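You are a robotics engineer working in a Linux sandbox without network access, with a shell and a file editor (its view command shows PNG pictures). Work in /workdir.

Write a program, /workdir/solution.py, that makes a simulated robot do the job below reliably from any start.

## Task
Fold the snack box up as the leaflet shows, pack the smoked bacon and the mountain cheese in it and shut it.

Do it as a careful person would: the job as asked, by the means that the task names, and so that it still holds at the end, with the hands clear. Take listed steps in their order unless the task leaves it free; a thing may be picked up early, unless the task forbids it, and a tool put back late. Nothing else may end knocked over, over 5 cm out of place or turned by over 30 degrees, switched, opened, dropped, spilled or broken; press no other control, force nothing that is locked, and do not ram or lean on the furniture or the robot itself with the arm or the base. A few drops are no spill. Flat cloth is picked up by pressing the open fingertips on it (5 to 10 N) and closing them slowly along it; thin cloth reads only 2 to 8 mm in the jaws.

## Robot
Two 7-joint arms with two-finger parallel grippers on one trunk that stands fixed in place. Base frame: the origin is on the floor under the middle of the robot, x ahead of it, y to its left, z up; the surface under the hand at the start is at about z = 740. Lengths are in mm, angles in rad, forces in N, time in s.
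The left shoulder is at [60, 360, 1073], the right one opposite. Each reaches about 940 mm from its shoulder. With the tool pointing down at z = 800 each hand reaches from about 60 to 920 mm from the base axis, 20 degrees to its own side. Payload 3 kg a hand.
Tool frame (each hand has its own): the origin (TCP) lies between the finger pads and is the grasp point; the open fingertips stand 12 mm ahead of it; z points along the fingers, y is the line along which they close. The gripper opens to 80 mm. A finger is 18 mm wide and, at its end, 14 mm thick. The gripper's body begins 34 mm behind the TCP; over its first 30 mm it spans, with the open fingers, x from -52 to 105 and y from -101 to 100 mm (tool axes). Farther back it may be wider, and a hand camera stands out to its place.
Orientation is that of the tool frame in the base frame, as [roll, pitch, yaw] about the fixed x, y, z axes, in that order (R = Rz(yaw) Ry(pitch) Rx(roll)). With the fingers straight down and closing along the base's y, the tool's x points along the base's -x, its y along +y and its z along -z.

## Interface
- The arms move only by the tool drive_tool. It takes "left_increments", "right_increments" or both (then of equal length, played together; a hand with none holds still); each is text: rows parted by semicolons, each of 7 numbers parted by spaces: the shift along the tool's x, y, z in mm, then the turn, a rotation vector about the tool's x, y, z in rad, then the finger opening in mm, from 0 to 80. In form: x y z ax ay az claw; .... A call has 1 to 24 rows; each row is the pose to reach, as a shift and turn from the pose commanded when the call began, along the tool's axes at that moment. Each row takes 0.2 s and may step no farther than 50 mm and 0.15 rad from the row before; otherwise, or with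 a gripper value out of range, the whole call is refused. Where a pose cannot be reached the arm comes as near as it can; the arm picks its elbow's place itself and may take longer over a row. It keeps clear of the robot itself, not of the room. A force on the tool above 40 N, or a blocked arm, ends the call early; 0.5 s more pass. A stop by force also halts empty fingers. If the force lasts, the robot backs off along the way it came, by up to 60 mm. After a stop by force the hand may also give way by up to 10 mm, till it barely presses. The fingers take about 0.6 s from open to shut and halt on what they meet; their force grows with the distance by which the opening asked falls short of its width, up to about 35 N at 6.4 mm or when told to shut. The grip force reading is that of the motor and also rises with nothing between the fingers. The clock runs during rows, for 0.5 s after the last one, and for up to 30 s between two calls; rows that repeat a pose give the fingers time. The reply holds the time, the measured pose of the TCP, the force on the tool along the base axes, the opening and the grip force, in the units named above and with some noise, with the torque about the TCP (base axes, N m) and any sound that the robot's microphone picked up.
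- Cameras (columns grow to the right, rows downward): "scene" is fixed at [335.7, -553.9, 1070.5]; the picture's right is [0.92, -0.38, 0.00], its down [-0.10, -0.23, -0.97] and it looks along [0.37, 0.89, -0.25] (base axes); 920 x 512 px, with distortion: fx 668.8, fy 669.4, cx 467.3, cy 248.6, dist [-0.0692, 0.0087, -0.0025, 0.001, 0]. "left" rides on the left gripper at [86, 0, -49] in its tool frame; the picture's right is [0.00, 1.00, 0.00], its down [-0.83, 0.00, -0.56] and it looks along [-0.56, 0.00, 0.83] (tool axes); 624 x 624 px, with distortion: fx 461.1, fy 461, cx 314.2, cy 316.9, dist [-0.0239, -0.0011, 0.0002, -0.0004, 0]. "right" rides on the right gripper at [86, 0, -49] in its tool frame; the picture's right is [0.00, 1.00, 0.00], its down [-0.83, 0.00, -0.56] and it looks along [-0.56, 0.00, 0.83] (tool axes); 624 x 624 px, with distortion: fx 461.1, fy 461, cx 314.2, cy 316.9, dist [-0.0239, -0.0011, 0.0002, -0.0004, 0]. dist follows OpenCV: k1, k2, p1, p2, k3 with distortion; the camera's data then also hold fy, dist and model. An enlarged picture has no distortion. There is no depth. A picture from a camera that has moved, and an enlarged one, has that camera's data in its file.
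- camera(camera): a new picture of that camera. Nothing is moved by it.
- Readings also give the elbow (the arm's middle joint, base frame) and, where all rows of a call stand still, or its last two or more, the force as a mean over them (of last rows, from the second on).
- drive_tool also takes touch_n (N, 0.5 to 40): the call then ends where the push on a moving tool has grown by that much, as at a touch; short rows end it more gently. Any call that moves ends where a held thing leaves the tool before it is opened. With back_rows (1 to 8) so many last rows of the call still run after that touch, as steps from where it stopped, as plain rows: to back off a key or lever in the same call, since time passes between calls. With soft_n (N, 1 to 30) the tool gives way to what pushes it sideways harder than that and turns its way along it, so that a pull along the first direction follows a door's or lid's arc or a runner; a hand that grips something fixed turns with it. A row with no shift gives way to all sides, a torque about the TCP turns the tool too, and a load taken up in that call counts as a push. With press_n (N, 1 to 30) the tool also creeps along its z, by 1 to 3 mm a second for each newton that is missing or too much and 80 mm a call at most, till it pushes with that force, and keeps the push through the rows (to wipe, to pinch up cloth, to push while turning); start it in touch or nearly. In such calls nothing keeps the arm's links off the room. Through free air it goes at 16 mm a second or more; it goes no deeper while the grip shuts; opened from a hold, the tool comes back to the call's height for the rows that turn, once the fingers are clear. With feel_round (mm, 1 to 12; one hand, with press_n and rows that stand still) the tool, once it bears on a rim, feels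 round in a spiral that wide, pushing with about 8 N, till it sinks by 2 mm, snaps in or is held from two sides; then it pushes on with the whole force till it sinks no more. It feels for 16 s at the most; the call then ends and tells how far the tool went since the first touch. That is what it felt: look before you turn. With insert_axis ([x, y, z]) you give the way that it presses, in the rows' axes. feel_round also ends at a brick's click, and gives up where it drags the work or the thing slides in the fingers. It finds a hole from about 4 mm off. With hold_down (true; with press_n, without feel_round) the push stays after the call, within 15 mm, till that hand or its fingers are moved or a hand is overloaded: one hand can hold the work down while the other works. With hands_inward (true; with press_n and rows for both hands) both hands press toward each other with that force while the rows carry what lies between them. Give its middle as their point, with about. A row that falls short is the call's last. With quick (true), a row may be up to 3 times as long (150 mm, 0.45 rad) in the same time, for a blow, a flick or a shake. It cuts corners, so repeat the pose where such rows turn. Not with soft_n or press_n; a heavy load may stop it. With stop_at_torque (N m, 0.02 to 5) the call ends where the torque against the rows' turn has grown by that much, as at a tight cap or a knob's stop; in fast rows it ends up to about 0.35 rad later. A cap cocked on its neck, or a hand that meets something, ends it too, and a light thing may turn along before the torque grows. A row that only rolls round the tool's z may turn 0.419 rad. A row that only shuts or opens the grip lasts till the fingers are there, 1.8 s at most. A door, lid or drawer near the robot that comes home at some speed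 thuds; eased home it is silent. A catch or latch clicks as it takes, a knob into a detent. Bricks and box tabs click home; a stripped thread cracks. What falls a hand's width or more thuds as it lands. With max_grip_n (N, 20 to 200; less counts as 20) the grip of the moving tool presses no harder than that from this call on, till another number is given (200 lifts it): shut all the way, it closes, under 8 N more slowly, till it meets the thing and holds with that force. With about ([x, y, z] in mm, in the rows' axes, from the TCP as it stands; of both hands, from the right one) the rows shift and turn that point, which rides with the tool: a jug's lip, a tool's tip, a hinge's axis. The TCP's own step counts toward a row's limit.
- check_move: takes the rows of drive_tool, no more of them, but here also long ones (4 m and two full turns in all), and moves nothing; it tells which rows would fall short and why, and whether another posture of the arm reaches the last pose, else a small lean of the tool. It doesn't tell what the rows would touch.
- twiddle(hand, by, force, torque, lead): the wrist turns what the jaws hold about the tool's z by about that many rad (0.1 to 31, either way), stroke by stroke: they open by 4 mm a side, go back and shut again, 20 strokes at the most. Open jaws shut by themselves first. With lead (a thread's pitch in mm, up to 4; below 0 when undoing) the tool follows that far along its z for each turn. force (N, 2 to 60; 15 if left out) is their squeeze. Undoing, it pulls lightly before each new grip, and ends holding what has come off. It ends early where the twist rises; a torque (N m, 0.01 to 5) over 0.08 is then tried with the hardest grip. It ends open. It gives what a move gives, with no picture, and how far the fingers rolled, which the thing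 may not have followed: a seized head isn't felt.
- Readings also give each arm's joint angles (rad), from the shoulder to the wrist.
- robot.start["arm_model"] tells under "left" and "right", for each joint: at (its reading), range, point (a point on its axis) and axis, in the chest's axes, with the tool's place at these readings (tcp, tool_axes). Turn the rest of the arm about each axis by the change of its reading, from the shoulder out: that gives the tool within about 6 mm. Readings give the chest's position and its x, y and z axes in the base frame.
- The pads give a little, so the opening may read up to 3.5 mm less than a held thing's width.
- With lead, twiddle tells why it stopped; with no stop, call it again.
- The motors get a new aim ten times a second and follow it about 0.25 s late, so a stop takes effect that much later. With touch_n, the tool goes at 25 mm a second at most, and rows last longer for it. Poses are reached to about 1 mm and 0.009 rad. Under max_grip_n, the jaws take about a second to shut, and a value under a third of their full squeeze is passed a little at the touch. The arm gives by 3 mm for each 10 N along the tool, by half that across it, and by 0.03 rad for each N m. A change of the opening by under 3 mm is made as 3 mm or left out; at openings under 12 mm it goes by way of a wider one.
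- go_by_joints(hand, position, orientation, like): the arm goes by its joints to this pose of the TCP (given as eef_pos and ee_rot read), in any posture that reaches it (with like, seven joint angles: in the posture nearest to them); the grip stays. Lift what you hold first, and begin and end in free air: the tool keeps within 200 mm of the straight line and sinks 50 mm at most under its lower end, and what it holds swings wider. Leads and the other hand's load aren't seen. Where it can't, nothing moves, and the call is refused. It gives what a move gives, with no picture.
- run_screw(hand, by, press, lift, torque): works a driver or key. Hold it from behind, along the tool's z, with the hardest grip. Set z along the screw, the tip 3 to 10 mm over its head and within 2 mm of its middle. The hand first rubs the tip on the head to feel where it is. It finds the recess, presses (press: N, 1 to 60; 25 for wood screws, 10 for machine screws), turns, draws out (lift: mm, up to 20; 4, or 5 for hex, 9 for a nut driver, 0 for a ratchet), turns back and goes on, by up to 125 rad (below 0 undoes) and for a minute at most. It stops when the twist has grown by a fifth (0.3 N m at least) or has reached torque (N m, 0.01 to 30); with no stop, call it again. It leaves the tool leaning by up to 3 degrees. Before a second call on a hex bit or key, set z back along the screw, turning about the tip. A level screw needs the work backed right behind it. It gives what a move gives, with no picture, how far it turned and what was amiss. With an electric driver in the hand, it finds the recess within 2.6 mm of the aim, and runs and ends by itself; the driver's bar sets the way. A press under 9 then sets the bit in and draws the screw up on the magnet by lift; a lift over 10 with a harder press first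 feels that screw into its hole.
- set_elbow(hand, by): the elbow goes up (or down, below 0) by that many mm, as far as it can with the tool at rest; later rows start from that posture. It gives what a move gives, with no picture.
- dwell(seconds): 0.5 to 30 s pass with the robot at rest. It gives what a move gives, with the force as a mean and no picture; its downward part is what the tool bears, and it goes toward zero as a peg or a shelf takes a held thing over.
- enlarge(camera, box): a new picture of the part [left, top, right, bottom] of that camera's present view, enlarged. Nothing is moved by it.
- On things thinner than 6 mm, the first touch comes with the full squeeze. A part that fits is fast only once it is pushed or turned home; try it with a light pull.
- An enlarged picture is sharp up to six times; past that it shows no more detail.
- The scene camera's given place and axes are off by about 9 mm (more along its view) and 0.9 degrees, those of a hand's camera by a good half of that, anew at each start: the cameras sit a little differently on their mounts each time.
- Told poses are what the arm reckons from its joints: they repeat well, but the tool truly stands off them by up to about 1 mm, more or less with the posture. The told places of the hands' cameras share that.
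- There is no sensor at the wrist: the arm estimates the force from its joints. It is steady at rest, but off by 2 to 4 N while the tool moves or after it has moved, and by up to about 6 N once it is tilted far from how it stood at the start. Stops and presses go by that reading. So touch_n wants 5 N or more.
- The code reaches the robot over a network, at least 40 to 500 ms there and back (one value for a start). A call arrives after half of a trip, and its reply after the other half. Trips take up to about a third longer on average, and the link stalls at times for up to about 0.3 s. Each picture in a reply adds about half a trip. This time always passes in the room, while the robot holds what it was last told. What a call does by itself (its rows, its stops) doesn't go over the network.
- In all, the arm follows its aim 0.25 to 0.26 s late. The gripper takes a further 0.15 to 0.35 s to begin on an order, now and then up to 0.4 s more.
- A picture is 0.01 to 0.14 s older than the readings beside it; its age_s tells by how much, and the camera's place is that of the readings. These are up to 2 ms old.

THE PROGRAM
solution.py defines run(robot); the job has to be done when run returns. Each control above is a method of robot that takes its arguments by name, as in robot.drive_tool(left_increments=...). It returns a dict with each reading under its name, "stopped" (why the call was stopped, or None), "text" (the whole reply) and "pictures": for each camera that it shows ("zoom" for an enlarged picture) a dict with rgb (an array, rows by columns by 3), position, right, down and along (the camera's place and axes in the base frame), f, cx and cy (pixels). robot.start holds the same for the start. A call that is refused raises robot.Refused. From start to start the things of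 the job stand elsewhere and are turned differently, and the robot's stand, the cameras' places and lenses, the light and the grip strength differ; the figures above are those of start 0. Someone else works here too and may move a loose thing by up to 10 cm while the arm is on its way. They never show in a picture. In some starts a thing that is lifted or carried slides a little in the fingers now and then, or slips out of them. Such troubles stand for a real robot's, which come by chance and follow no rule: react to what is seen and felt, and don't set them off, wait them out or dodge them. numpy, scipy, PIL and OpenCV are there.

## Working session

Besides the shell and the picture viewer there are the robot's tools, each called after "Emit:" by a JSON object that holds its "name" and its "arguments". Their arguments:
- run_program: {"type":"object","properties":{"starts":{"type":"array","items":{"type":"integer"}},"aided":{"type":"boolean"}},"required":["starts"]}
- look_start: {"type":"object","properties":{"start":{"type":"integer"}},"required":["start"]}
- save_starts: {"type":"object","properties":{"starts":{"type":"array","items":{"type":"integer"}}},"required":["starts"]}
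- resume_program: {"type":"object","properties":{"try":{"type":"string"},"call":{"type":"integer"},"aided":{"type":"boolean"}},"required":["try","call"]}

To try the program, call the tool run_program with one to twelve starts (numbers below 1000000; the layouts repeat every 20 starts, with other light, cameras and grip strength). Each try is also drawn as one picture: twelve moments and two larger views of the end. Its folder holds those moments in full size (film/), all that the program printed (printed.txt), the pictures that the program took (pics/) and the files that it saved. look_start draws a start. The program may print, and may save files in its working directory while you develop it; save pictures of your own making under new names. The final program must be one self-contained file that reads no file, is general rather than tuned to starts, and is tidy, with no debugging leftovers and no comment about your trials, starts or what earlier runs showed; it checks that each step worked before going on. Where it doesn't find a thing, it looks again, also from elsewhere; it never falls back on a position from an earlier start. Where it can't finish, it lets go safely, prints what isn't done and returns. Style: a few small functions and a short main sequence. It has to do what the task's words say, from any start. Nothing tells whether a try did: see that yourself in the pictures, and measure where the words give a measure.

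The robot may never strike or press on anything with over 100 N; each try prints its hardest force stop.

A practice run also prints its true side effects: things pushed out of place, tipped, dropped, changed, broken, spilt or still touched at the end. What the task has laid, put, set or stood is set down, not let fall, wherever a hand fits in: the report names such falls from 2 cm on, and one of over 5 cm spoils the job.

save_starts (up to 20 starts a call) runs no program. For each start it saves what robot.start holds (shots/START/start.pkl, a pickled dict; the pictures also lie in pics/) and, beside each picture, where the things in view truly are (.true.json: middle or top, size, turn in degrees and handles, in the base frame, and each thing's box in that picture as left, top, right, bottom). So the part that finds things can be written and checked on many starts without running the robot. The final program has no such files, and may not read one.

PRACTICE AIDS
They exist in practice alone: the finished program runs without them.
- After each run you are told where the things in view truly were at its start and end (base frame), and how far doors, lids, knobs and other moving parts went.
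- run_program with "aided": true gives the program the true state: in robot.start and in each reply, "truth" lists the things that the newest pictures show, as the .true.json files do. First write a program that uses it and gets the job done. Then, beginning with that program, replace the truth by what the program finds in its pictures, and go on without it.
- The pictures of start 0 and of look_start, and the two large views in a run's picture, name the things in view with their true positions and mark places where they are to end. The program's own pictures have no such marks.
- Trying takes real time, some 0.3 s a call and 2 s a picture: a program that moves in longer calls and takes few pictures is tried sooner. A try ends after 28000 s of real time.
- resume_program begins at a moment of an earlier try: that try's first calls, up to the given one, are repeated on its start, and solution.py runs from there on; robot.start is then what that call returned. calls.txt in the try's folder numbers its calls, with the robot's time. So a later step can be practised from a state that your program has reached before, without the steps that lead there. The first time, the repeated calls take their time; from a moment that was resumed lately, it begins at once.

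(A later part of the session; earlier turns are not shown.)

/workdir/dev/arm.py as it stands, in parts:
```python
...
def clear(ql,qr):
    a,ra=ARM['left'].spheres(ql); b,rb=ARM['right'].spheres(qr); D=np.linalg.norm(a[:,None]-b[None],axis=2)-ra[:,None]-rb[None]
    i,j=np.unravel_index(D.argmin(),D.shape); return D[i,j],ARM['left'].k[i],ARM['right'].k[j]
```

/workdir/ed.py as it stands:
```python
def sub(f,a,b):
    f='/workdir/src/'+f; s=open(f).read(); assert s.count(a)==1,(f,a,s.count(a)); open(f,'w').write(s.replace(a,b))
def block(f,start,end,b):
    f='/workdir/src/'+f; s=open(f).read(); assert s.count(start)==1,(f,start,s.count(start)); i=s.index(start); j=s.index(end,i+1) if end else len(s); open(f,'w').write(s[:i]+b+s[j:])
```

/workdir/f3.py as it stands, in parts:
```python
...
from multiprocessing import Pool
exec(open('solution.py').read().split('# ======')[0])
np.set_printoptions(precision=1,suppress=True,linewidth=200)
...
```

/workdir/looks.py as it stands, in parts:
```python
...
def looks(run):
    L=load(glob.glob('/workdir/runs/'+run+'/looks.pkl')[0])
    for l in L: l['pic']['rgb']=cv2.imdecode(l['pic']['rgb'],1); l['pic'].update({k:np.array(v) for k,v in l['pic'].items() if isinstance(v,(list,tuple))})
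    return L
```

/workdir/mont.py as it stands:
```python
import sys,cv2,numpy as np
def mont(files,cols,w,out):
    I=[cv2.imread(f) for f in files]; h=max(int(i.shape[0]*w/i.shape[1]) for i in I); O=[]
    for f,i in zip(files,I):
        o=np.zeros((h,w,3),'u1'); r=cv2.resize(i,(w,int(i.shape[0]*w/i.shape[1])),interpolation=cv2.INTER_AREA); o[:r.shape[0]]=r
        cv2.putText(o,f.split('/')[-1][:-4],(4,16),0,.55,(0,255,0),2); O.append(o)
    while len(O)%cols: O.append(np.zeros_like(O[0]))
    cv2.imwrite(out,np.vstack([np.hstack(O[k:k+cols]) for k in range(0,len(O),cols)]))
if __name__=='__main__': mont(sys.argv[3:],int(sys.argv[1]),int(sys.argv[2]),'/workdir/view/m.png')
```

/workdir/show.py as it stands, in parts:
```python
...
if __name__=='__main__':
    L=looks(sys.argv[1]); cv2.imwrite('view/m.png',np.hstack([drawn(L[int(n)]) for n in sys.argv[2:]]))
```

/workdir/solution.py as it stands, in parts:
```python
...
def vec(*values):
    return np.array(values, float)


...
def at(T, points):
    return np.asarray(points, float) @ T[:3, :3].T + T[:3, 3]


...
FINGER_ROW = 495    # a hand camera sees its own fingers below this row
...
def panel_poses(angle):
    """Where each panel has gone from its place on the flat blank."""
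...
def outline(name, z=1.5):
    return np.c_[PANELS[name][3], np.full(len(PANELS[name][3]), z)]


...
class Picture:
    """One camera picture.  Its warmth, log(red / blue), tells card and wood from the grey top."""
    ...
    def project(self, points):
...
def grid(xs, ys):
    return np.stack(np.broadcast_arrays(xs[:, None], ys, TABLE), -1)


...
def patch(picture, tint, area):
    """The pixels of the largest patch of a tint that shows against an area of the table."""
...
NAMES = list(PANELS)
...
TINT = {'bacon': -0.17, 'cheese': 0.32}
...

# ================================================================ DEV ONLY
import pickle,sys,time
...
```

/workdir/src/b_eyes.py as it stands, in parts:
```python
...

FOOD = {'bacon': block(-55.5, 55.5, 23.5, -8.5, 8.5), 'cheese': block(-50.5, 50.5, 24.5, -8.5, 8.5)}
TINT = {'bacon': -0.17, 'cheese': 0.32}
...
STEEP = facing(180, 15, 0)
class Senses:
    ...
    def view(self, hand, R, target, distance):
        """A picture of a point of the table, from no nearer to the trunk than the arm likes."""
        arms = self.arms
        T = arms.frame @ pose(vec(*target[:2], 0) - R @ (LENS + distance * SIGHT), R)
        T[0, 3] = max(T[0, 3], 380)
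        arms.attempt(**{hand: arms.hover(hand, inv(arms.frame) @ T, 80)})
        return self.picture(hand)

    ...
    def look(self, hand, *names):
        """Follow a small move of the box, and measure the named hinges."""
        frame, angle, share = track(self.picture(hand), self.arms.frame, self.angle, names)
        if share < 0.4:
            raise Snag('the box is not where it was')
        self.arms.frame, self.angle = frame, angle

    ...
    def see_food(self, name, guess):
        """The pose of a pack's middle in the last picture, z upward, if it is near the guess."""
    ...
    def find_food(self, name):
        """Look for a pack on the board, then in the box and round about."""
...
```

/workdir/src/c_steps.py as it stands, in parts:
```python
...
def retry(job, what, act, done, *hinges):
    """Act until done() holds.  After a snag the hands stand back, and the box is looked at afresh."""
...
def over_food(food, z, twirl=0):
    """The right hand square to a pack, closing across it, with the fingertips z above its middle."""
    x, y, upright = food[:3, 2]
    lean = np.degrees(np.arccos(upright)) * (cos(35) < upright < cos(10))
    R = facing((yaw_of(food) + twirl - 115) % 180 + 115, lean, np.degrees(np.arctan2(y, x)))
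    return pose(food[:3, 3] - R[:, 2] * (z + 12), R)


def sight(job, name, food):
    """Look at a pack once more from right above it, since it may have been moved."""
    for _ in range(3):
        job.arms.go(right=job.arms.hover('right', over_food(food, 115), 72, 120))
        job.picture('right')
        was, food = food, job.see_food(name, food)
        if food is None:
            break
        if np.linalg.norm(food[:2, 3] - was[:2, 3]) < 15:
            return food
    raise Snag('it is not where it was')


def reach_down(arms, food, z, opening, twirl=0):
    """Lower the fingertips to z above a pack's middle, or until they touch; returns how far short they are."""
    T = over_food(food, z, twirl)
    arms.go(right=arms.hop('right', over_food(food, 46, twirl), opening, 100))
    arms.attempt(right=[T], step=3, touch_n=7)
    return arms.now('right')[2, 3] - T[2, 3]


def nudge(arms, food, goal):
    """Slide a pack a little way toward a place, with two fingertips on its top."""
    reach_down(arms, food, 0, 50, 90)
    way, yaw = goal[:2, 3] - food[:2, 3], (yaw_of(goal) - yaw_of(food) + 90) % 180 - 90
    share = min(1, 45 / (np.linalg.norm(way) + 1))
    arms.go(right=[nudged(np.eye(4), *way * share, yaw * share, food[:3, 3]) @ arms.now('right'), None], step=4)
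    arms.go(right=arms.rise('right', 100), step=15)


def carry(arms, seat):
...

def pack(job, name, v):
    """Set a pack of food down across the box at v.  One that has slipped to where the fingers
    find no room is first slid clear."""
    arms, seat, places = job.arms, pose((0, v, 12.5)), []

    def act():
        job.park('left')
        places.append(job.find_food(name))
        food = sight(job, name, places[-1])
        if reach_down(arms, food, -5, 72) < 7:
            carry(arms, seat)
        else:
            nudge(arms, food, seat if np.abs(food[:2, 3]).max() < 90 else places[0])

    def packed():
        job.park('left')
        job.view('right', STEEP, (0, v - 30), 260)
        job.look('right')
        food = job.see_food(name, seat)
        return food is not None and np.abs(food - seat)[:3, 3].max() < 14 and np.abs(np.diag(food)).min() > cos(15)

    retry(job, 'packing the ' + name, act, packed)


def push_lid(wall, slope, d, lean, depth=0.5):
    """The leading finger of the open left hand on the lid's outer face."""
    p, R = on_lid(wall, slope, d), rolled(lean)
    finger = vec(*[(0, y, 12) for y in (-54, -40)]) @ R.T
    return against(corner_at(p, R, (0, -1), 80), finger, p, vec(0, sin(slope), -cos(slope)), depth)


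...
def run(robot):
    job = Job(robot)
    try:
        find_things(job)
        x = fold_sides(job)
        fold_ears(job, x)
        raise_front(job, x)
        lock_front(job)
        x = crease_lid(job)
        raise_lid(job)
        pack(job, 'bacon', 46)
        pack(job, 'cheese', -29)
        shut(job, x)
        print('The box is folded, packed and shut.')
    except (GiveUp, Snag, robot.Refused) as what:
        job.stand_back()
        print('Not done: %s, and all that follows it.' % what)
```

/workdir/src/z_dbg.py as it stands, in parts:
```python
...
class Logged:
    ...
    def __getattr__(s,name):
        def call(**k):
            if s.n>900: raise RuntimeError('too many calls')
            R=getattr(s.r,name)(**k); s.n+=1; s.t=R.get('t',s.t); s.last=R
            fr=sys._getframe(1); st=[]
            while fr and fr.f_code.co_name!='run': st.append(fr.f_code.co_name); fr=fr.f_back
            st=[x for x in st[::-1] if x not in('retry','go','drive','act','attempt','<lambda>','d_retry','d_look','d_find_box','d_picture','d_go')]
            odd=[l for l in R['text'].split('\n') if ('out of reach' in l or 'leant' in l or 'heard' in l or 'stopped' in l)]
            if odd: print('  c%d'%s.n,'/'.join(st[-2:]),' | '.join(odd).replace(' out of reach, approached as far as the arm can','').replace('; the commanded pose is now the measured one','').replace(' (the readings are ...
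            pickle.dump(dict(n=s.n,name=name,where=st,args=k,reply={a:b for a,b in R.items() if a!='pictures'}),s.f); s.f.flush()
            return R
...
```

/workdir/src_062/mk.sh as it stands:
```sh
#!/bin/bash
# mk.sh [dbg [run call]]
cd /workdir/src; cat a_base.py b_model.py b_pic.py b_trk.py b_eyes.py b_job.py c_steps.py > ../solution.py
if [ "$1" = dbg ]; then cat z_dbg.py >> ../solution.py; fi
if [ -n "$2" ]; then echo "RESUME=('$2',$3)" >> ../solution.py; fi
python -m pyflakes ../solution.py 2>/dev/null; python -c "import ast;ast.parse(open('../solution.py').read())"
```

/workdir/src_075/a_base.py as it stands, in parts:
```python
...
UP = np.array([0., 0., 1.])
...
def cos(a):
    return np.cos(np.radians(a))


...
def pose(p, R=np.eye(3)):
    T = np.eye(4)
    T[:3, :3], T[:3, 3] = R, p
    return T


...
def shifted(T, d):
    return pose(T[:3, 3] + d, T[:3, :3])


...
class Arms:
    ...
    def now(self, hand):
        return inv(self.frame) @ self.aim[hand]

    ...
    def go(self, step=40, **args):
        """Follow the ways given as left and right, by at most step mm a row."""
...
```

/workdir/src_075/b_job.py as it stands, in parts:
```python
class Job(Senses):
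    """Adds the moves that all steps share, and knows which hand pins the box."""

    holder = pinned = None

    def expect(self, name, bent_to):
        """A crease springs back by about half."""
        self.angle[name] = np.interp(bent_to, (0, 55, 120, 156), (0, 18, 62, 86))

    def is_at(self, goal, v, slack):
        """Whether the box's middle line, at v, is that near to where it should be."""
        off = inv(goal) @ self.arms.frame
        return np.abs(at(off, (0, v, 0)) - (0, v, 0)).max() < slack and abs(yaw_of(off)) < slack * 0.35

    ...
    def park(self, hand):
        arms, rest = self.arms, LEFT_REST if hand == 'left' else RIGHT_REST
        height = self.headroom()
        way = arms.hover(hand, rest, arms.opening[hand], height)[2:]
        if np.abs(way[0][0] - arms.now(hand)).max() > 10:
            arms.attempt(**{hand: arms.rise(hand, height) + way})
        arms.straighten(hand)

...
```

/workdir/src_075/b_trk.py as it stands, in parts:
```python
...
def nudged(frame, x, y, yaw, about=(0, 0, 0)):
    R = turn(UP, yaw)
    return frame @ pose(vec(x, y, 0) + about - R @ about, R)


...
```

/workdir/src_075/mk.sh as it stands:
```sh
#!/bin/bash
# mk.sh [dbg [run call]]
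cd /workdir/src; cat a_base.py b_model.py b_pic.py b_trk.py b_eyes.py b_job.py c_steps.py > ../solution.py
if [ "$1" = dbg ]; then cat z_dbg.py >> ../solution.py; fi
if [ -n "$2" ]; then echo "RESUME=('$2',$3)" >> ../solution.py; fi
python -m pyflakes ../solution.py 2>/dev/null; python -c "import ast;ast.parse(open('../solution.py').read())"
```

```bash
cd /workdir && grep -v "changed by as much" runs/081_start204/printed.txt | head -24 | cut -c1-200; cat > f4.py <<'E'
import sys,cv2,numpy as np; from looks import looks
exec(open('solution.py').read().split('# ======')[0])
ims=[]
for d in sys.argv[1:]:
    r,ns=d.split(':'); L=looks(r)
    for n in ns.split(','):
        l=L[int(n)]; P=Picture('right',l['pic'],l['mounts']); im=np.ascontiguousarray(l['pic']['rgb'][:FINGER_ROW,:,::-1]); g=l['prior'][0]
        for name,c in (('bacon',(255,255,0)),('cheese',(255,0,0))):
            px=patch(P,TINT[name],grid(np.maximum(g[0,3]+vec(-200,200),l['edge']),g[1,3]+vec(-300,200))); m=np.zeros(im.shape[:2],np.uint8); m[px[:,1],px[:,0]]=1
            cv2.drawContours(im,cv2.findContours(m,cv2.RETR_LIST,cv2.CHAIN_APPROX_NONE)[0],-1,c,1)
        ims.append(cv2.resize(im,None,fx=.7,fy=.7,interpolation=cv2.INTER_AREA))
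ims+=[ims[0]*0]*(-len(ims)%4)
cv2.imwrite('view/m.png',np.vstack([np.hstack(ims[i:i+4]) for i in range(0,len(ims),4)]))
E
python f4.py 081_start204:28,29,30,10
```

```text
RESUME=('077_start204',332); many(); DROP=[-128,-60,300,-128,-70]; STOP='packing the cheese'
DROPPED [(' bacon', array([  65.4, -135.9,   43. ]), -108.0, 25, [748.0, 817.0]), ('cheese', array([   5.7, -221.5,   17. ]), -79.0, 0, [748.0, 767.0])]
packing the bacon: dropped
   #4 no bacon
   #5 bacon ERR [ 0.9  2.1 -3.3 -0.4  0. ] at [  66.2 -134.    39.7] tilt 25
   #6 bacon ERR [ 0.5  1.3 -0.2  0.7 -6.7] at [  65.9 -134.8   42.8] tilt 25
DROPPED [(' bacon', array([ 12. , -15.5,  12. ]), -150.0, 180, [743.0, 762.0]), ('cheese', array([   5.8, -221.8,   17. ]), -79.0, 0, [748.0, 767.0])]
packing the bacon: dropped
   #9 bacon ERR [   0.5   -0.7   -3.1    0.2 -176.3] at [ 12.5 -16.    8.9] tilt 180
   #10 no bacon
   #11 bacon ERR [   1.1    0.1   -3.8   -0.2 -177.9] at [ 13.2 -15.2   8.2] tilt 180
   #12 bacon ERR [   0.8    0.6   -1.9   -0.1 -178.3] at [ 12.8 -14.7  10.1] tilt 180
   #14 bacon ERR [   1.3    0.7   -4.9    0.4 -178.1] at [ 0.5 46.7  7.1] tilt 180
DROPPED [(' bacon', array([-0.7, 46. , 12. ]), 178.0, 180, [743.0, 762.0]), ('cheese', array([   4.7, -140.9,   41. ]), -135.0, 25, [748.0, 813.0])]
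packing the cheese: dropped
   #19 cheese ERR [-1.6  2.2  1.5  0.9 -1. ] at [   2.6 -138.3   42.5] tilt 25
   #20 cheese ERR [-0.9 -0.1  3.6  0.9 -6.5] at [   3.4 -140.6   44.6] tilt 25
   #21 cheese ERR [-1.6 -2.1  3.9  1.1 -3.6] at [   2.8 -142.6   44.9] tilt 25
DROPPED [(' bacon', array([-0.8, 46.5, 12. ]), 178.0, 180, [743.0, 762.0]), ('cheese', array([ -7.1, -51.7,  12. ]), -173.0, 0, [743.0, 762.0])]
packing the cheese: dropped
   #24 cheese ERR [-2.   0.5  8.2 -0.2  4.6] at [ -9.1 -51.6  20.2] tilt 0
   #25 cheese ERR [-2.  -1.4 14.1 -9.7 16.6] at [ -9.  -53.5  26.1] tilt 0
nudge [ -8.7 -51.1  15.1]
   #28 cheese ERR [-2.2 -0.   6.2 -1.   1.4] at [ -9.1 -51.2  18.2] tilt 0
```

View /workdir/view/m.png

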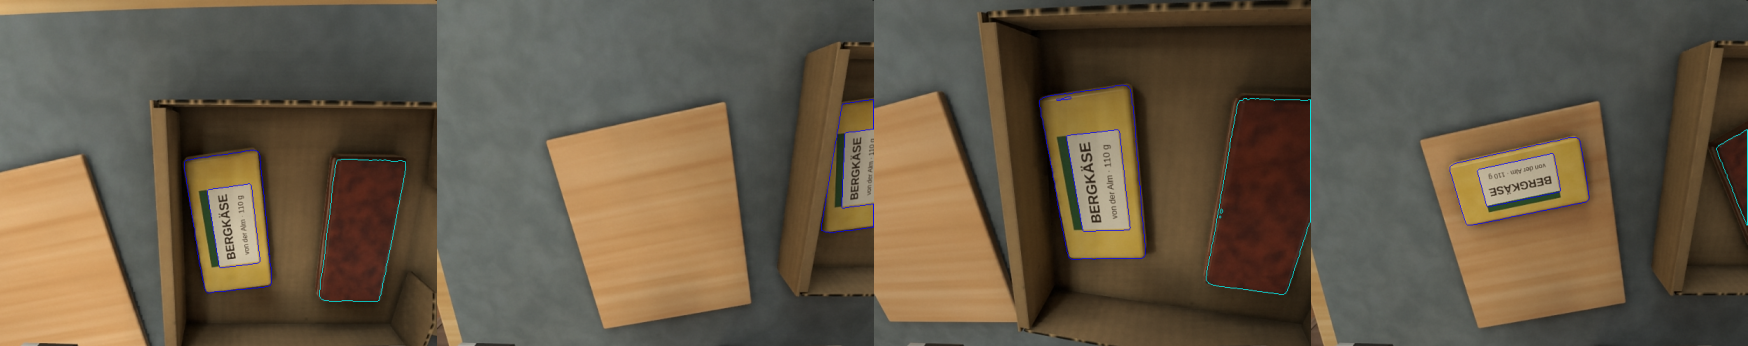

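```bash
cd /workdir && python - <<'E'
from ed import *
sub('b_eyes.py',"block(-55.5, 55.5, 23.5, -8.5, 8.5), 'cheese': block(-50.5, 50.5, 24.5, -8.5, 8.5)","block(-55, 55, 23.2, -8.5, 8.5), 'cheese': block(-51.5, 51.5, 25, -8.5, 8.5)")
sub('c_steps.py',"""    arms.go(right=[nudged(np.eye(4), *way * share, yaw * share, food[:3, 3]) @ arms.now('right'), None], step=4)
""","""    pressed = shifted(arms.now('right'), -2.5 * UP)
    arms.go(right=[pressed, None, nudged(np.eye(4), *way * share, yaw * share, food[:3, 3]) @ pressed, None], step=4)
""")
block('c_steps.py','def pack(job','def push_lid(','''def pack(job, name, v):
    """Set a pack of food down across the box at v.  One that has slipped to where the fingers
    find no room is first slid clear."""
    arms, seat, places = job.arms, pose((0, v, 12.5)), []

    def in_seat():
        job.view('right', STEEP, (0, v - 30), 260)
        job.look('right')
        food = job.see_food(name, seat)
        return food is not None and np.abs(food - seat)[:3, 3].max() < 14 and np.abs(np.diag(food)).min() > cos(15)

    def act():
        job.park('left')
        places.append(job.find_food(name))
        food = sight(job, name, places[-1])
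        if reach_down(arms, food, -5, 72) > 7:
            return nudge(arms, food, seat if np.abs(food[:2, 3]).max() < 90 else places[0])
        carry(arms, seat)
        if in_seat():
            job.packed += (name,)

    retry(job, 'packing the ' + name, act, lambda: name in job.packed)


''')
sub('b_job.py',"    holder = pinned = None\n","    holder = pinned = None\n    packed = ()\n")
sub('b_job.py',"and knows which hand pins the box.","and knows which hand pins the box and what is packed.")
sub('z_dbg.py',"or 'stopped' in l)]","or 'stopped' in l) and 'as much as was asked' not in l]")
E
./q.sh "RESUME=('077_start204',332); many(); DROP=[-95,-40,-85,300,-45,-93,-110,-82]; STOP='packing the cheese'" "RESUME=('077_start1018',328); many(); DROP=[300,-135,-115,-100,-90,-75]; STOP='packing the cheese'"
```

```text
(no output)
```

Emit:
{"name": "resume_program", "arguments": {"try": "077_start204", "call": 332, "aided": true}}

```text
start 204: the program ran to its end; ended at 1226 s after 183 calls; force stops 0; side effects: none; picture: runs/082_start204/film.png
truly, at the start (base frame, mm): snack box middle [559.0, 274.0, 741.0], turned 10.0 degrees; smoked bacon middle [622.0, -63.0, 757.0], turned -80.0 degrees; snack box inside top [559.0, 275.0, 743.0], turned 10.0 degrees; mountain cheese middle [532.0, -79.0, 757.0], turned -80.0 degrees; snack box back wall middle [539.0, 393.0, 741.0], turned to -0.0 degrees (shut 90.0, open 0.0); snack box left back ear middle [425.0, 373.0, 741.0], turned to 0.0 degrees (shut 90.0, open 0.0); snack box left side middle [445.0, 254.0, 741.0], turned to 0.0 degrees (shut 90.0, open 0.0); picnic board middle [577.0, -71.0, 744.0], turned -80.0 degrees; snack box right back ear middle [653.0, 411.0, 741.0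], turned to 0.0 degrees (shut 90.0, open 0.0); snack box lid middle [520.0, 506.0, 741.0], turned to 0.0 degrees (shut 90.0, open 0.0); snack box right side middle [673.0, 293.0, 741.0], turned to 0.0 degrees (shut 90.0, open 0.0); snack box left lid wing middle [415.0, 492.0, 741.0], turned to 0.0 degrees (shut 90.0, open 0.0); snack box front wall middle [579.0, 154.0, 741.0], turned to -0.0 degrees (shut 90.0, open 0.0); snack box right lid wing middle [623.0, 527.0, 741.0], turned to 0.0 degrees (shut 90.0, open 0.0); snack box left front ear middle [465.0, 134.0, 741.0], turned to -0.0 degrees (shut 90.0, open 0.0); snack box inner wall middle [588.0, 101.0, 741.0], turned to 0.0 degrees (shut 90.0, open 0.0)
truly, at the end (base frame, mm): snack box middle [533.0, 168.0, 741.0], turned -2.0 degrees; smoked bacon middle [537.0, 216.0, 752.0], turned 178.0 degrees; snack box inside top [533.0, 170.0, 743.0], turned -2.0 degrees; mountain cheese middle [532.0, 140.0, 752.0], turned 179.0 degrees; snack box wall top middle [530.0, 75.0, 790.0], turned to 88.9 degrees (shut 90.0, open 0.0); snack box lid flap middle [542.0, 478.0, 853.0], turned to 63.3 degrees (shut 90.0, open 0.0); snack box inner wall middle [530.0, 79.0, 766.0], turned to 90.2 degrees (shut 90.0, open 0.0); snack box front wall middle [530.0, 71.0, 766.0], turned to 89.4 degrees (shut 90.0, open 0.0); snack box left front ear middle [467.0, 77.0, 766.0], turned to 89.6 degrees (shut 90.0, open 0.0); snack box left side middle [441.0, 171.0, 766.0], turned to 89.2 degrees (shut 90.0, open 0.0); snack box right side middle [624.0, 166.0, 766.0], turned to 89.2 degrees (shut 90.0, open 0.0); snack box left back ear middle [470.0, 266.0, 766.0], turned to 84.1 degrees (shut 90.0, open 0.0); snack box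 right back ear middle [600.0, 262.0, 766.0], turned to 83.9 degrees (shut 90.0, open 0.0); snack box back wall middle [536.0, 287.0, 752.0], turned to 24.8 degrees (shut 90.0, open 0.0); snack box lid middle [539.0, 393.0, 798.0], turned to -1.7 degrees (shut 90.0, open 0.0); snack box left lid wing middle [451.0, 391.0, 816.0], turned to 87.7 degrees (shut 90.0, open 0.0)
truly, parts that move: snack box back wall turns from 90 (shut) to 0 (open) degrees: -0 at the start, -0 to 25.9 on the way, 24.8 at the end; snack box left back ear turns from 90 (shut) to 0 (open) degrees: 0 at the start, 0 to 84.5 on the way, 84.1 at the end; snack box left side turns from 90 (shut) to 0 (open) degrees: 0 at the start, 0 to 89.3 on the way, 89.2 at the end; snack box right back ear turns from 90 (shut) to 0 (open) degrees: 0 at the start, 0 to 84.3 on the way, 83.9 at the end; snack box lid turns from 90 (shut) to 0 (open) degrees: 0 at the start, -1.7 to 0 on the way, -1.7 at the end; snack box right side turns from 90 (shut) to 0 (open) degrees: 0 at the start, 0 to 89.2 on the way, 89.2 at the end; snack box left lid wing turns from 90 (shut) to 0 (open) degrees: 0 at the start, 0 to 87.8 on the way, 87.7 at the end; snack box front wall turns from 90 (shut) to 0 (open) degrees: -0 at the start, -0 to 89.5 on the way, 89.4 at the end
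RESUME=('077_start204',332); many(); DROP=[-95,-40,-85,300,-45,-93,-110,-82]; STOP='packing the cheese'
DROPPED [(' bacon', array([ 56.3, -94.1,  61. ]), -124.0, 2, [789.0, 812.0]), ('cheese', array([   6.7, -221.5,   17. ]), -80.0, 0, [748.0, 767.0])]
packing the bacon: dropped
   #3 bacon ERR [ -7.9 -13.5  16.2  -2.2  34.5] at [  49.3 -107.6   77.2] tilt 1
DROPPED [(' bacon', array([ 4.1,  2.7, 12. ]), -145.0, 180, [743.0, 762.0]), ('cheese', array([   7.4, -221.3,   17. ]), -80.0, 0, [748.0, 767.0])]
packing the bacon: dropped
   #6 no bacon
   #7 bacon ERR [   0.5    0.9   -2.7    0.4 -178.4] at [4.6 3.3 9.3] tilt 180
   #8 bacon ERR [  -0.4    0.7   -0.8    0.7 -178.6] at [ 3.7  3.2 11.2] tilt 180
   #10 bacon ERR [   0.7    0.8   -2.7    0.1 -179.5] at [ 1.  46.2  9.3] tilt 180
DROPPED [(' bacon', array([ 0.3, 45.4, 12. ]), 178.0, 180, [743.0, 762.0]), ('cheese', array([-11.5, -64. ,  28. ]), 178.0, 47, [743.0, 794.0])]
packing the cheese: dropped
   #14 cheese ERR [-1.5 -0.2  5.2 -0.4 -3.6] at [-12.9 -63.8  33.2] tilt 47
   #15 cheese ERR [-1.  -1.4  0.6  0.4 -6.2] at [-12.3 -65.   28.6] tilt 47
packing the cheese: it is not between the fingers
953 c403 #16 find 0.76 moved [ 0.2 27.2  0. ]
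   #17 no cheese
nudge [-11.5 -59.6  13.6]
   #20 no cheese
nudge [ -0.6 -29.4  14.5]
   #23 no cheese
nudge [  0.1 -28.7  14.8]
   #26 no cheese
nudge [  0.3 -28.9  14.1]
   #29 no cheese
nudge [  0.4 -28.8  14.2]
   #32 no cheese
nudge [ -0.2 -28.9  14.7]
   #35 no cheese
nudge [  0.1 -28.6  13.3]
   #38 no cheese
nudge [  0.1 -27.9  14.8]
   #41 no cheese
steps: pb c332, pc c376
```

Emit:
{"name": "resume_program", "arguments": {"try": "077_start1018", "call": 328, "aided": true}}

```text
start 1018: the program ran to its end; ended at 1261 s after 138 calls; force stops 0; side effects: none; picture: runs/083_start1018/film.png
truly, at the start (base frame, mm): snack box middle [583.0, 186.0, 741.0], turned 25.0 degrees; smoked bacon middle [709.0, -139.0, 757.0], turned -102.0 degrees; snack box inside top [582.0, 188.0, 743.0], turned 25.0 degrees; mountain cheese middle [619.0, -119.0, 757.0], turned -102.0 degrees; snack box back wall middle [532.0, 296.0, 741.0], turned to -0.0 degrees (shut 90.0, open 0.0); snack box left back ear middle [427.0, 247.0, 741.0], turned to 0.0 degrees (shut 90.0, open 0.0); snack box left side middle [478.0, 138.0, 741.0], turned to 0.0 degrees (shut 90.0, open 0.0); picnic board middle [664.0, -129.0, 744.0], turned -102.0 degrees; snack box lid middle [483.0, 401.0, 741.0], turned to -0.0 degrees (shut 90.0, open 0.0); snack box left lid wing middle [386.0, 359.0, 741.0], turned to 0.0 degrees (shut 90.0, open 0.0); snack box right back ear middle [637.0, 344.0, 741.0], turned to 0.0 degrees (shut 90.0, open 0.0); snack box right side middle [687.0, 235.0, 741.0], turned to 0.0 degrees (shut 90.0, open 0.0); snack box right lid wing middle [578.0, 448.0, 741.0], turned to 0.0 degrees (shut 90.0, open 0.0); snack box front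 wall middle [633.0, 77.0, 741.0], turned to -0.0 degrees (shut 90.0, open 0.0); snack box left front ear middle [529.0, 27.0, 741.0], turned to -0.0 degrees (shut 90.0, open 0.0); snack box wall top middle [645.0, 52.0, 741.0], turned to -0.0 degrees (shut 90.0, open 0.0)
truly, at the end (base frame, mm): snack box middle [513.0, 87.0, 741.0], turned 1.0 degrees; smoked bacon middle [511.0, 135.0, 752.0], turned -179.0 degrees; snack box inside top [513.0, 89.0, 743.0], turned 1.0 degrees; mountain cheese middle [515.0, 60.0, 752.0], turned -179.0 degrees; snack box wall top middle [515.0, -6.0, 790.0], turned to 90.5 degrees (shut 90.0, open 0.0); snack box lid flap middle [507.0, 395.0, 857.0], turned to 63.6 degrees (shut 90.0, open 0.0); snack box inner wall middle [515.0, -3.0, 766.0], turned to 88.7 degrees (shut 90.0, open 0.0); snack box front wall middle [515.0, -10.0, 766.0], turned to 89.4 degrees (shut 90.0, open 0.0); snack box left front ear middle [452.0, -7.0, 766.0], turned to 89.6 degrees (shut 90.0, open 0.0); snack box left side middle [421.0, 85.0, 766.0], turned to 89.3 degrees (shut 90.0, open 0.0); snack box right side middle [605.0, 89.0, 766.0], turned to 89.3 degrees (shut 90.0, open 0.0); snack box left back ear middle [446.0, 182.0, 766.0], turned to 84.3 degrees (shut 90.0, open 0.0); snack box right back ear middle [576.0, 184.0, 766.0], turned to 83.8 degrees (shut 90.0, open 0.0); snack box back wall middle [511.0, 206.0, 752.0], turned to 25.6 degrees (shut 90.0, open 0.0); snack box lid middle [509.0, 311.0, 800.0], turned to -1.4 degrees (shut 90.0, open 0.0); snack box left lid wing middle [423.0, 304.0, 818.0], turned to 92.3 degrees (shut 90.0, open 0.0)
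truly, parts that move: snack box back wall turns from 90 (shut) to 0 (open) degrees: -0 at the start, -0.2 to 26.2 on the way, 25.6 at the end; snack box left back ear turns from 90 (shut) to 0 (open) degrees: 0 at the start, -25.6 to 144.5 on the way, 84.3 at the end; snack box left side turns from 90 (shut) to 0 (open) degrees: 0 at the start, 0 to 146.7 on the way, 89.3 at the end; snack box lid turns from 90 (shut) to 0 (open) degrees: -0 at the start, -1.4 to 12.3 on the way, -1.4 at the end; snack box left lid wing turns from 90 (shut) to 0 (open) degrees: 0 at the start, -0.3 to 156.4 on the way, 92.3 at the end; snack box right back ear turns from 90 (shut) to 0 (open) degrees: 0 at the start, -17.4 to 144.8 on the way, 83.8 at the end; snack box right side turns from 90 (shut) to 0 (open) degrees: 0 at the start, 0 to 142.4 on the way, 89.3 at the end; snack box right lid wing turns from 90 (shut) to 0 (open) degrees: 0 at the start, 0 to 152.3 on the way, 89.6 at the end
RESUME=('077_start1018',328); many(); DROP=[300,-135,-115,-100,-90,-75]; STOP='packing the cheese'
DROPPED [(' bacon', array([-2.8, 47.4, 12. ]), 180.0, 0, [743.0, 762.0]), ('cheese', array([  71.4, -145.5,   17. ]), -173.0, 0, [748.0, 767.0])]
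packing the cheese: dropped
nudge [  71.9 -147.5   17.3]
DROPPED [(' bacon', array([-1.7, 46.8, 12. ]), -180.0, 0, [743.0, 762.0]), ('cheese', array([  55.9, -137.4,   16. ]), 164.0, 7, [740.0, 771.0])]
packing the cheese: dropped
   #12 cheese ERR [-0.1  0.3 -2.4  1.8 -3.5] at [  54.8 -137.3   13.6] tilt 7
   #13 cheese ERR [-0.5 -0.3  0.2  0.4 -3. ] at [  54.4 -137.9   16.2] tilt 7
nudge [  54.4 -137.9   16.2]
DROPPED [(' bacon', array([-1.1, 47.7, 12. ]), -179.0, 0, [743.0, 762.0]), ('cheese', array([   7. , -124.3,    9. ]), 180.0, 0, [740.0, 759.0])]
packing the cheese: dropped
nudge [   4.1 -126.8    9.9]
nudge [  38.4 -153.2    9.5]
DROPPED [(' bacon', array([-1.6, 46.8, 12. ]), -179.0, 0, [743.0, 762.0]), ('cheese', array([ 12.8, -48.5,  12. ]), 171.0, 0, [743.0, 762.0])]
packing the cheese: dropped
   #24 no cheese
   #25 cheese ERR [-1.5  0.4  6.2  0.1  3.2] at [ 11.1 -48.9  18.2] tilt 0
nudge [ 12.1 -49.7  14.4]
   #27 no cheese
steps: pb c328, pc c343
```

```bash
cd /workdir && python - <<'E'
from ed import *
sub('c_steps.py',"if reach_down(arms, food, -5, 72) > 7:","if food[2, 2] < cos(35) or reach_down(arms, food, -5, 66) > 7:")
sub('c_steps.py',"over_food(food, 115), 72, 120)","over_food(food, 115), 66, 120)")
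sub('c_steps.py',"pack(job, 'bacon', 46)","pack(job, 'bacon', 49)")
sub('c_steps.py',"pack(job, 'cheese', -29)","pack(job, 'cheese', -28)")
sub('c_steps.py',"""One that has slipped to where the fingers
    find no room is first slid clear.""","""One that has slipped onto its edge, or to
    where the fingers find no room, is first slid clear.""")
E
src/mk.sh dbg; ls runs/076_start1018/pics/*.png | sed 's/.*\///;s/.png//' | tail -48 | tr '\n' ' '; cat ev5.py | head -50
```

```text
146_left 148_left 155_left 163_right 170_right 177_left 183_right 191_right 199_right 226_left 256_right 259_right 270_right 277_left 291_left 298_left 312_left 317_right 327_right 331_right 342_right 348_left 356_left 360_right 366_left 374_left 380_left 388_left 395_left 402_left 416_left 420_right 424_left 438_right 441_left 445_right 447_right 456_right 458_right 460_right 470_left 473_right 475_right 477_right 485_right 505_left 510_right 511_right # ev5.py out.pkl 'patch code' : tracker errors on all logged looks
from ev import *
import glob,pickle
exec(sys.argv[2]); cv2.setNumThreads(1)
out=[]
for d in sorted(glob.glob('/workdir/runs/06[28]*')+glob.glob('/workdir/runs/061*')):
    r=d.split('/')[-1]
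    for i,l in enumerate(looks(r)):
        if l['tag'] not in('look','find') or l['frame'] is None: continue
        F0,A0=l['prior']
        if abs(A0['back wall']-l['angle']['back wall'])>8 or abs(A0['front wall']-l['angle']['front wall'])>8 or (l['tag']=='find' and 'wall top' in l['names']): continue
        P=pic(l); F,A,sh=track(P,F0,A0,l['names'],20 if l['tag']=='find' else 12)
        q=at(inv(F),P.camera()[:3,3])*(0,1,0); q[1]=np.clip(q[1],-100,300)
        w=[x for x in l['where'] if x in('lift_panel','turn_ear','square_up','raise_front','let_go_front','pinch_front','raise_lid','shut','retry')][0]
        out.append((r,i,w+('*' if l['names'] else ''),err(F,l['frame'],q),max([abs(A[n]-l['angle'][n]) for n in l['names'] if n in l['truth']]+[0]),sh))
pickle.dump(out,open(sys.argv[1],'wb'))
```

```bash
cd /workdir && python mont.py 5 380 runs/076_start1018/pics/{170_right,259_right,270_right,331_right,342_right,348_left,356_left,366_left,374_left,380_left}.png; cp runs/076_start1018/printed.txt /dev/stdout
```

```text
the far front ear: the box is not where it was
sliding the box: the box is not where it was
the near wing: the box is not where it was
packing the cheese: stopped in row 5 (right hand): the held thing left the tool; the commanded pose is now the measured one
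The box is folded, packed and shut.
```

View /workdir/view/m.png

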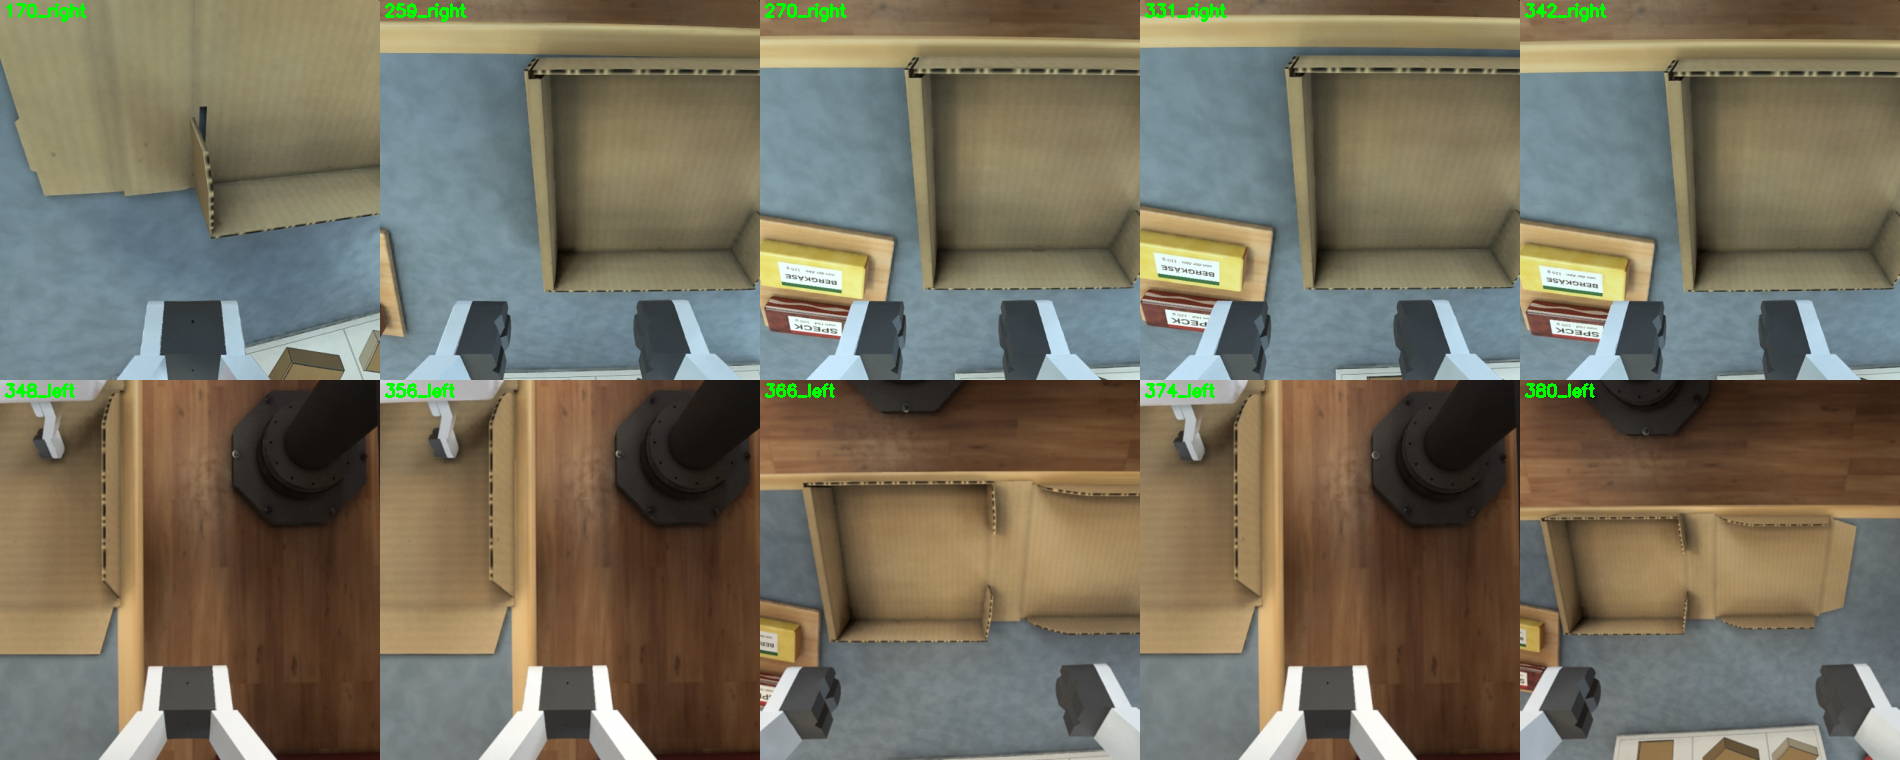

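```bash
cd /workdir && cat > w1.py <<'E'
import sys,glob,cv2,numpy as np; from looks import looks
from multiprocessing import Pool
exec(open('solution.py').read().split('# ======')[0]); cv2.setNumThreads(1)
np.set_printoptions(precision=2,suppress=True,linewidth=200)
def one(d):
    out=[]
    for i,l in enumerate(looks(d[5:])):
        if l['frame'] is None or l['tag']=='survey': continue
        P=Picture(l['hand'],l['pic'],l['mounts']); F=l['frame']; pp=panel_poses(l['angle'])
        m=np.zeros((624,624),np.uint8)
        for n in NAMES: cv2.fillConvexPoly(m,cv2.convexHull(np.int32(P.project(at(F@pp[n],outline(n))))),1)
        t=np.zeros((624,624),np.uint8); cv2.fillConvexPoly(t,cv2.convexHull(np.int32(P.project(grid(np.arange(l['edge']+30,F[0,3]+170,20.),F[1,3]+np.arange(-110.,380,20)).reshape(-1,2+1)))),1)
        t=(t>0)&(cv2.dilate(m,np.ones((25,25)))==0); m=cv2.erode(m,np.ones((15,15)))>0; m[495:]=0; t[495:]=0
        if m.sum()<500 or t.sum()<500: continue
        out.append((d[5:],i,l['tag'],np.r_[np.percentile(P.warmth[m],(20,50)),np.percentile(P.warmth[t],(50,80)),np.percentile(P.warmth,5),P.warmth.mean()]))
    return out
if __name__=='__main__':
    R=sum(Pool(8).map(one,sorted(sum((glob.glob('runs/'+g) for g in sys.argv[1:]),[]))),[]); E=np.array([r[3] for r in R]); print(len(E))
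    print('card20 card50 tab50 tab80 p5 mean'); print(np.percentile(E,(0,1,5,50,95,99,100),axis=0))
    print('minus p5'); print(np.percentile(E-E[:,4:5],(0,1,5,50,95,99,100),axis=0))
    for k in np.argsort(E[:,1])[:8]: print(*R[k])
    for k in np.argsort(-E[:,2])[:4]: print(*R[k])
E
OMP_NUM_THREADS=1 python w1.py '06[28]_*' '075_*' '077_*'
```

```text
1075
card20 card50 tab50 tab80 p5 mean
[[-0.04  0.27 -0.28 -0.27 -0.3  -0.08]
 [ 0.26  0.33 -0.23 -0.21 -0.26 -0.03]
 [ 0.35  0.39 -0.17 -0.15 -0.19  0.06]
 [ 0.49  0.51 -0.06 -0.04 -0.07  0.27]
 [ 0.59  0.62  0.04  0.07  0.01  0.41]
 [ 0.63  0.66  0.07  0.14  0.04  0.47]
 [ 0.67  0.71  0.15  0.41  0.05  0.55]]
minus p5
[[ 0.08  0.45 -0.07 -0.01  0.    0.12]
 [ 0.4   0.52 -0.01  0.    0.    0.14]
 [ 0.52  0.55 -0.    0.01  0.    0.18]
 [ 0.56  0.58  0.02  0.03  0.    0.35]
 [ 0.63  0.67  0.06  0.12  0.    0.46]
 [ 0.67  0.71  0.1   0.19  0.    0.5 ]
 [ 0.71  0.74  0.21  0.53  0.    0.53]]
077_start1018 5 cal [ 0.26  0.27 -0.27 -0.26 -0.27  0.1 ]
077_start1018 6 cal [ 0.26  0.28 -0.24 -0.23 -0.27  0.05]
077_start1018 28 look [ 0.26  0.28 -0.27 -0.26 -0.27 -0.  ]
077_start1018 4 cal [ 0.26  0.28 -0.26 -0.26 -0.27  0.09]
077_start1018 25 look [ 0.27  0.29 -0.28 -0.27 -0.29  0.05]
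077_start1018 24 look [ 0.27  0.3  -0.25 -0.24 -0.3  -0.08]
077_start1018 60 food [ 0.27  0.3  -0.23 -0.19 -0.26  0.07]
077_start1018 56 food [ 0.27  0.3  -0.23 -0.18 -0.26  0.07]
062_start13 44 food [ 0.49  0.54  0.15  0.2  -0.06  0.44]
068_start16 42 food [ 0.5   0.53  0.12  0.14 -0.06  0.42]
075_start23 45 food [ 0.49  0.52  0.08  0.12 -0.06  0.4 ]
075_start20 45 food [0.6  0.62 0.08 0.23 0.02 0.51]
```

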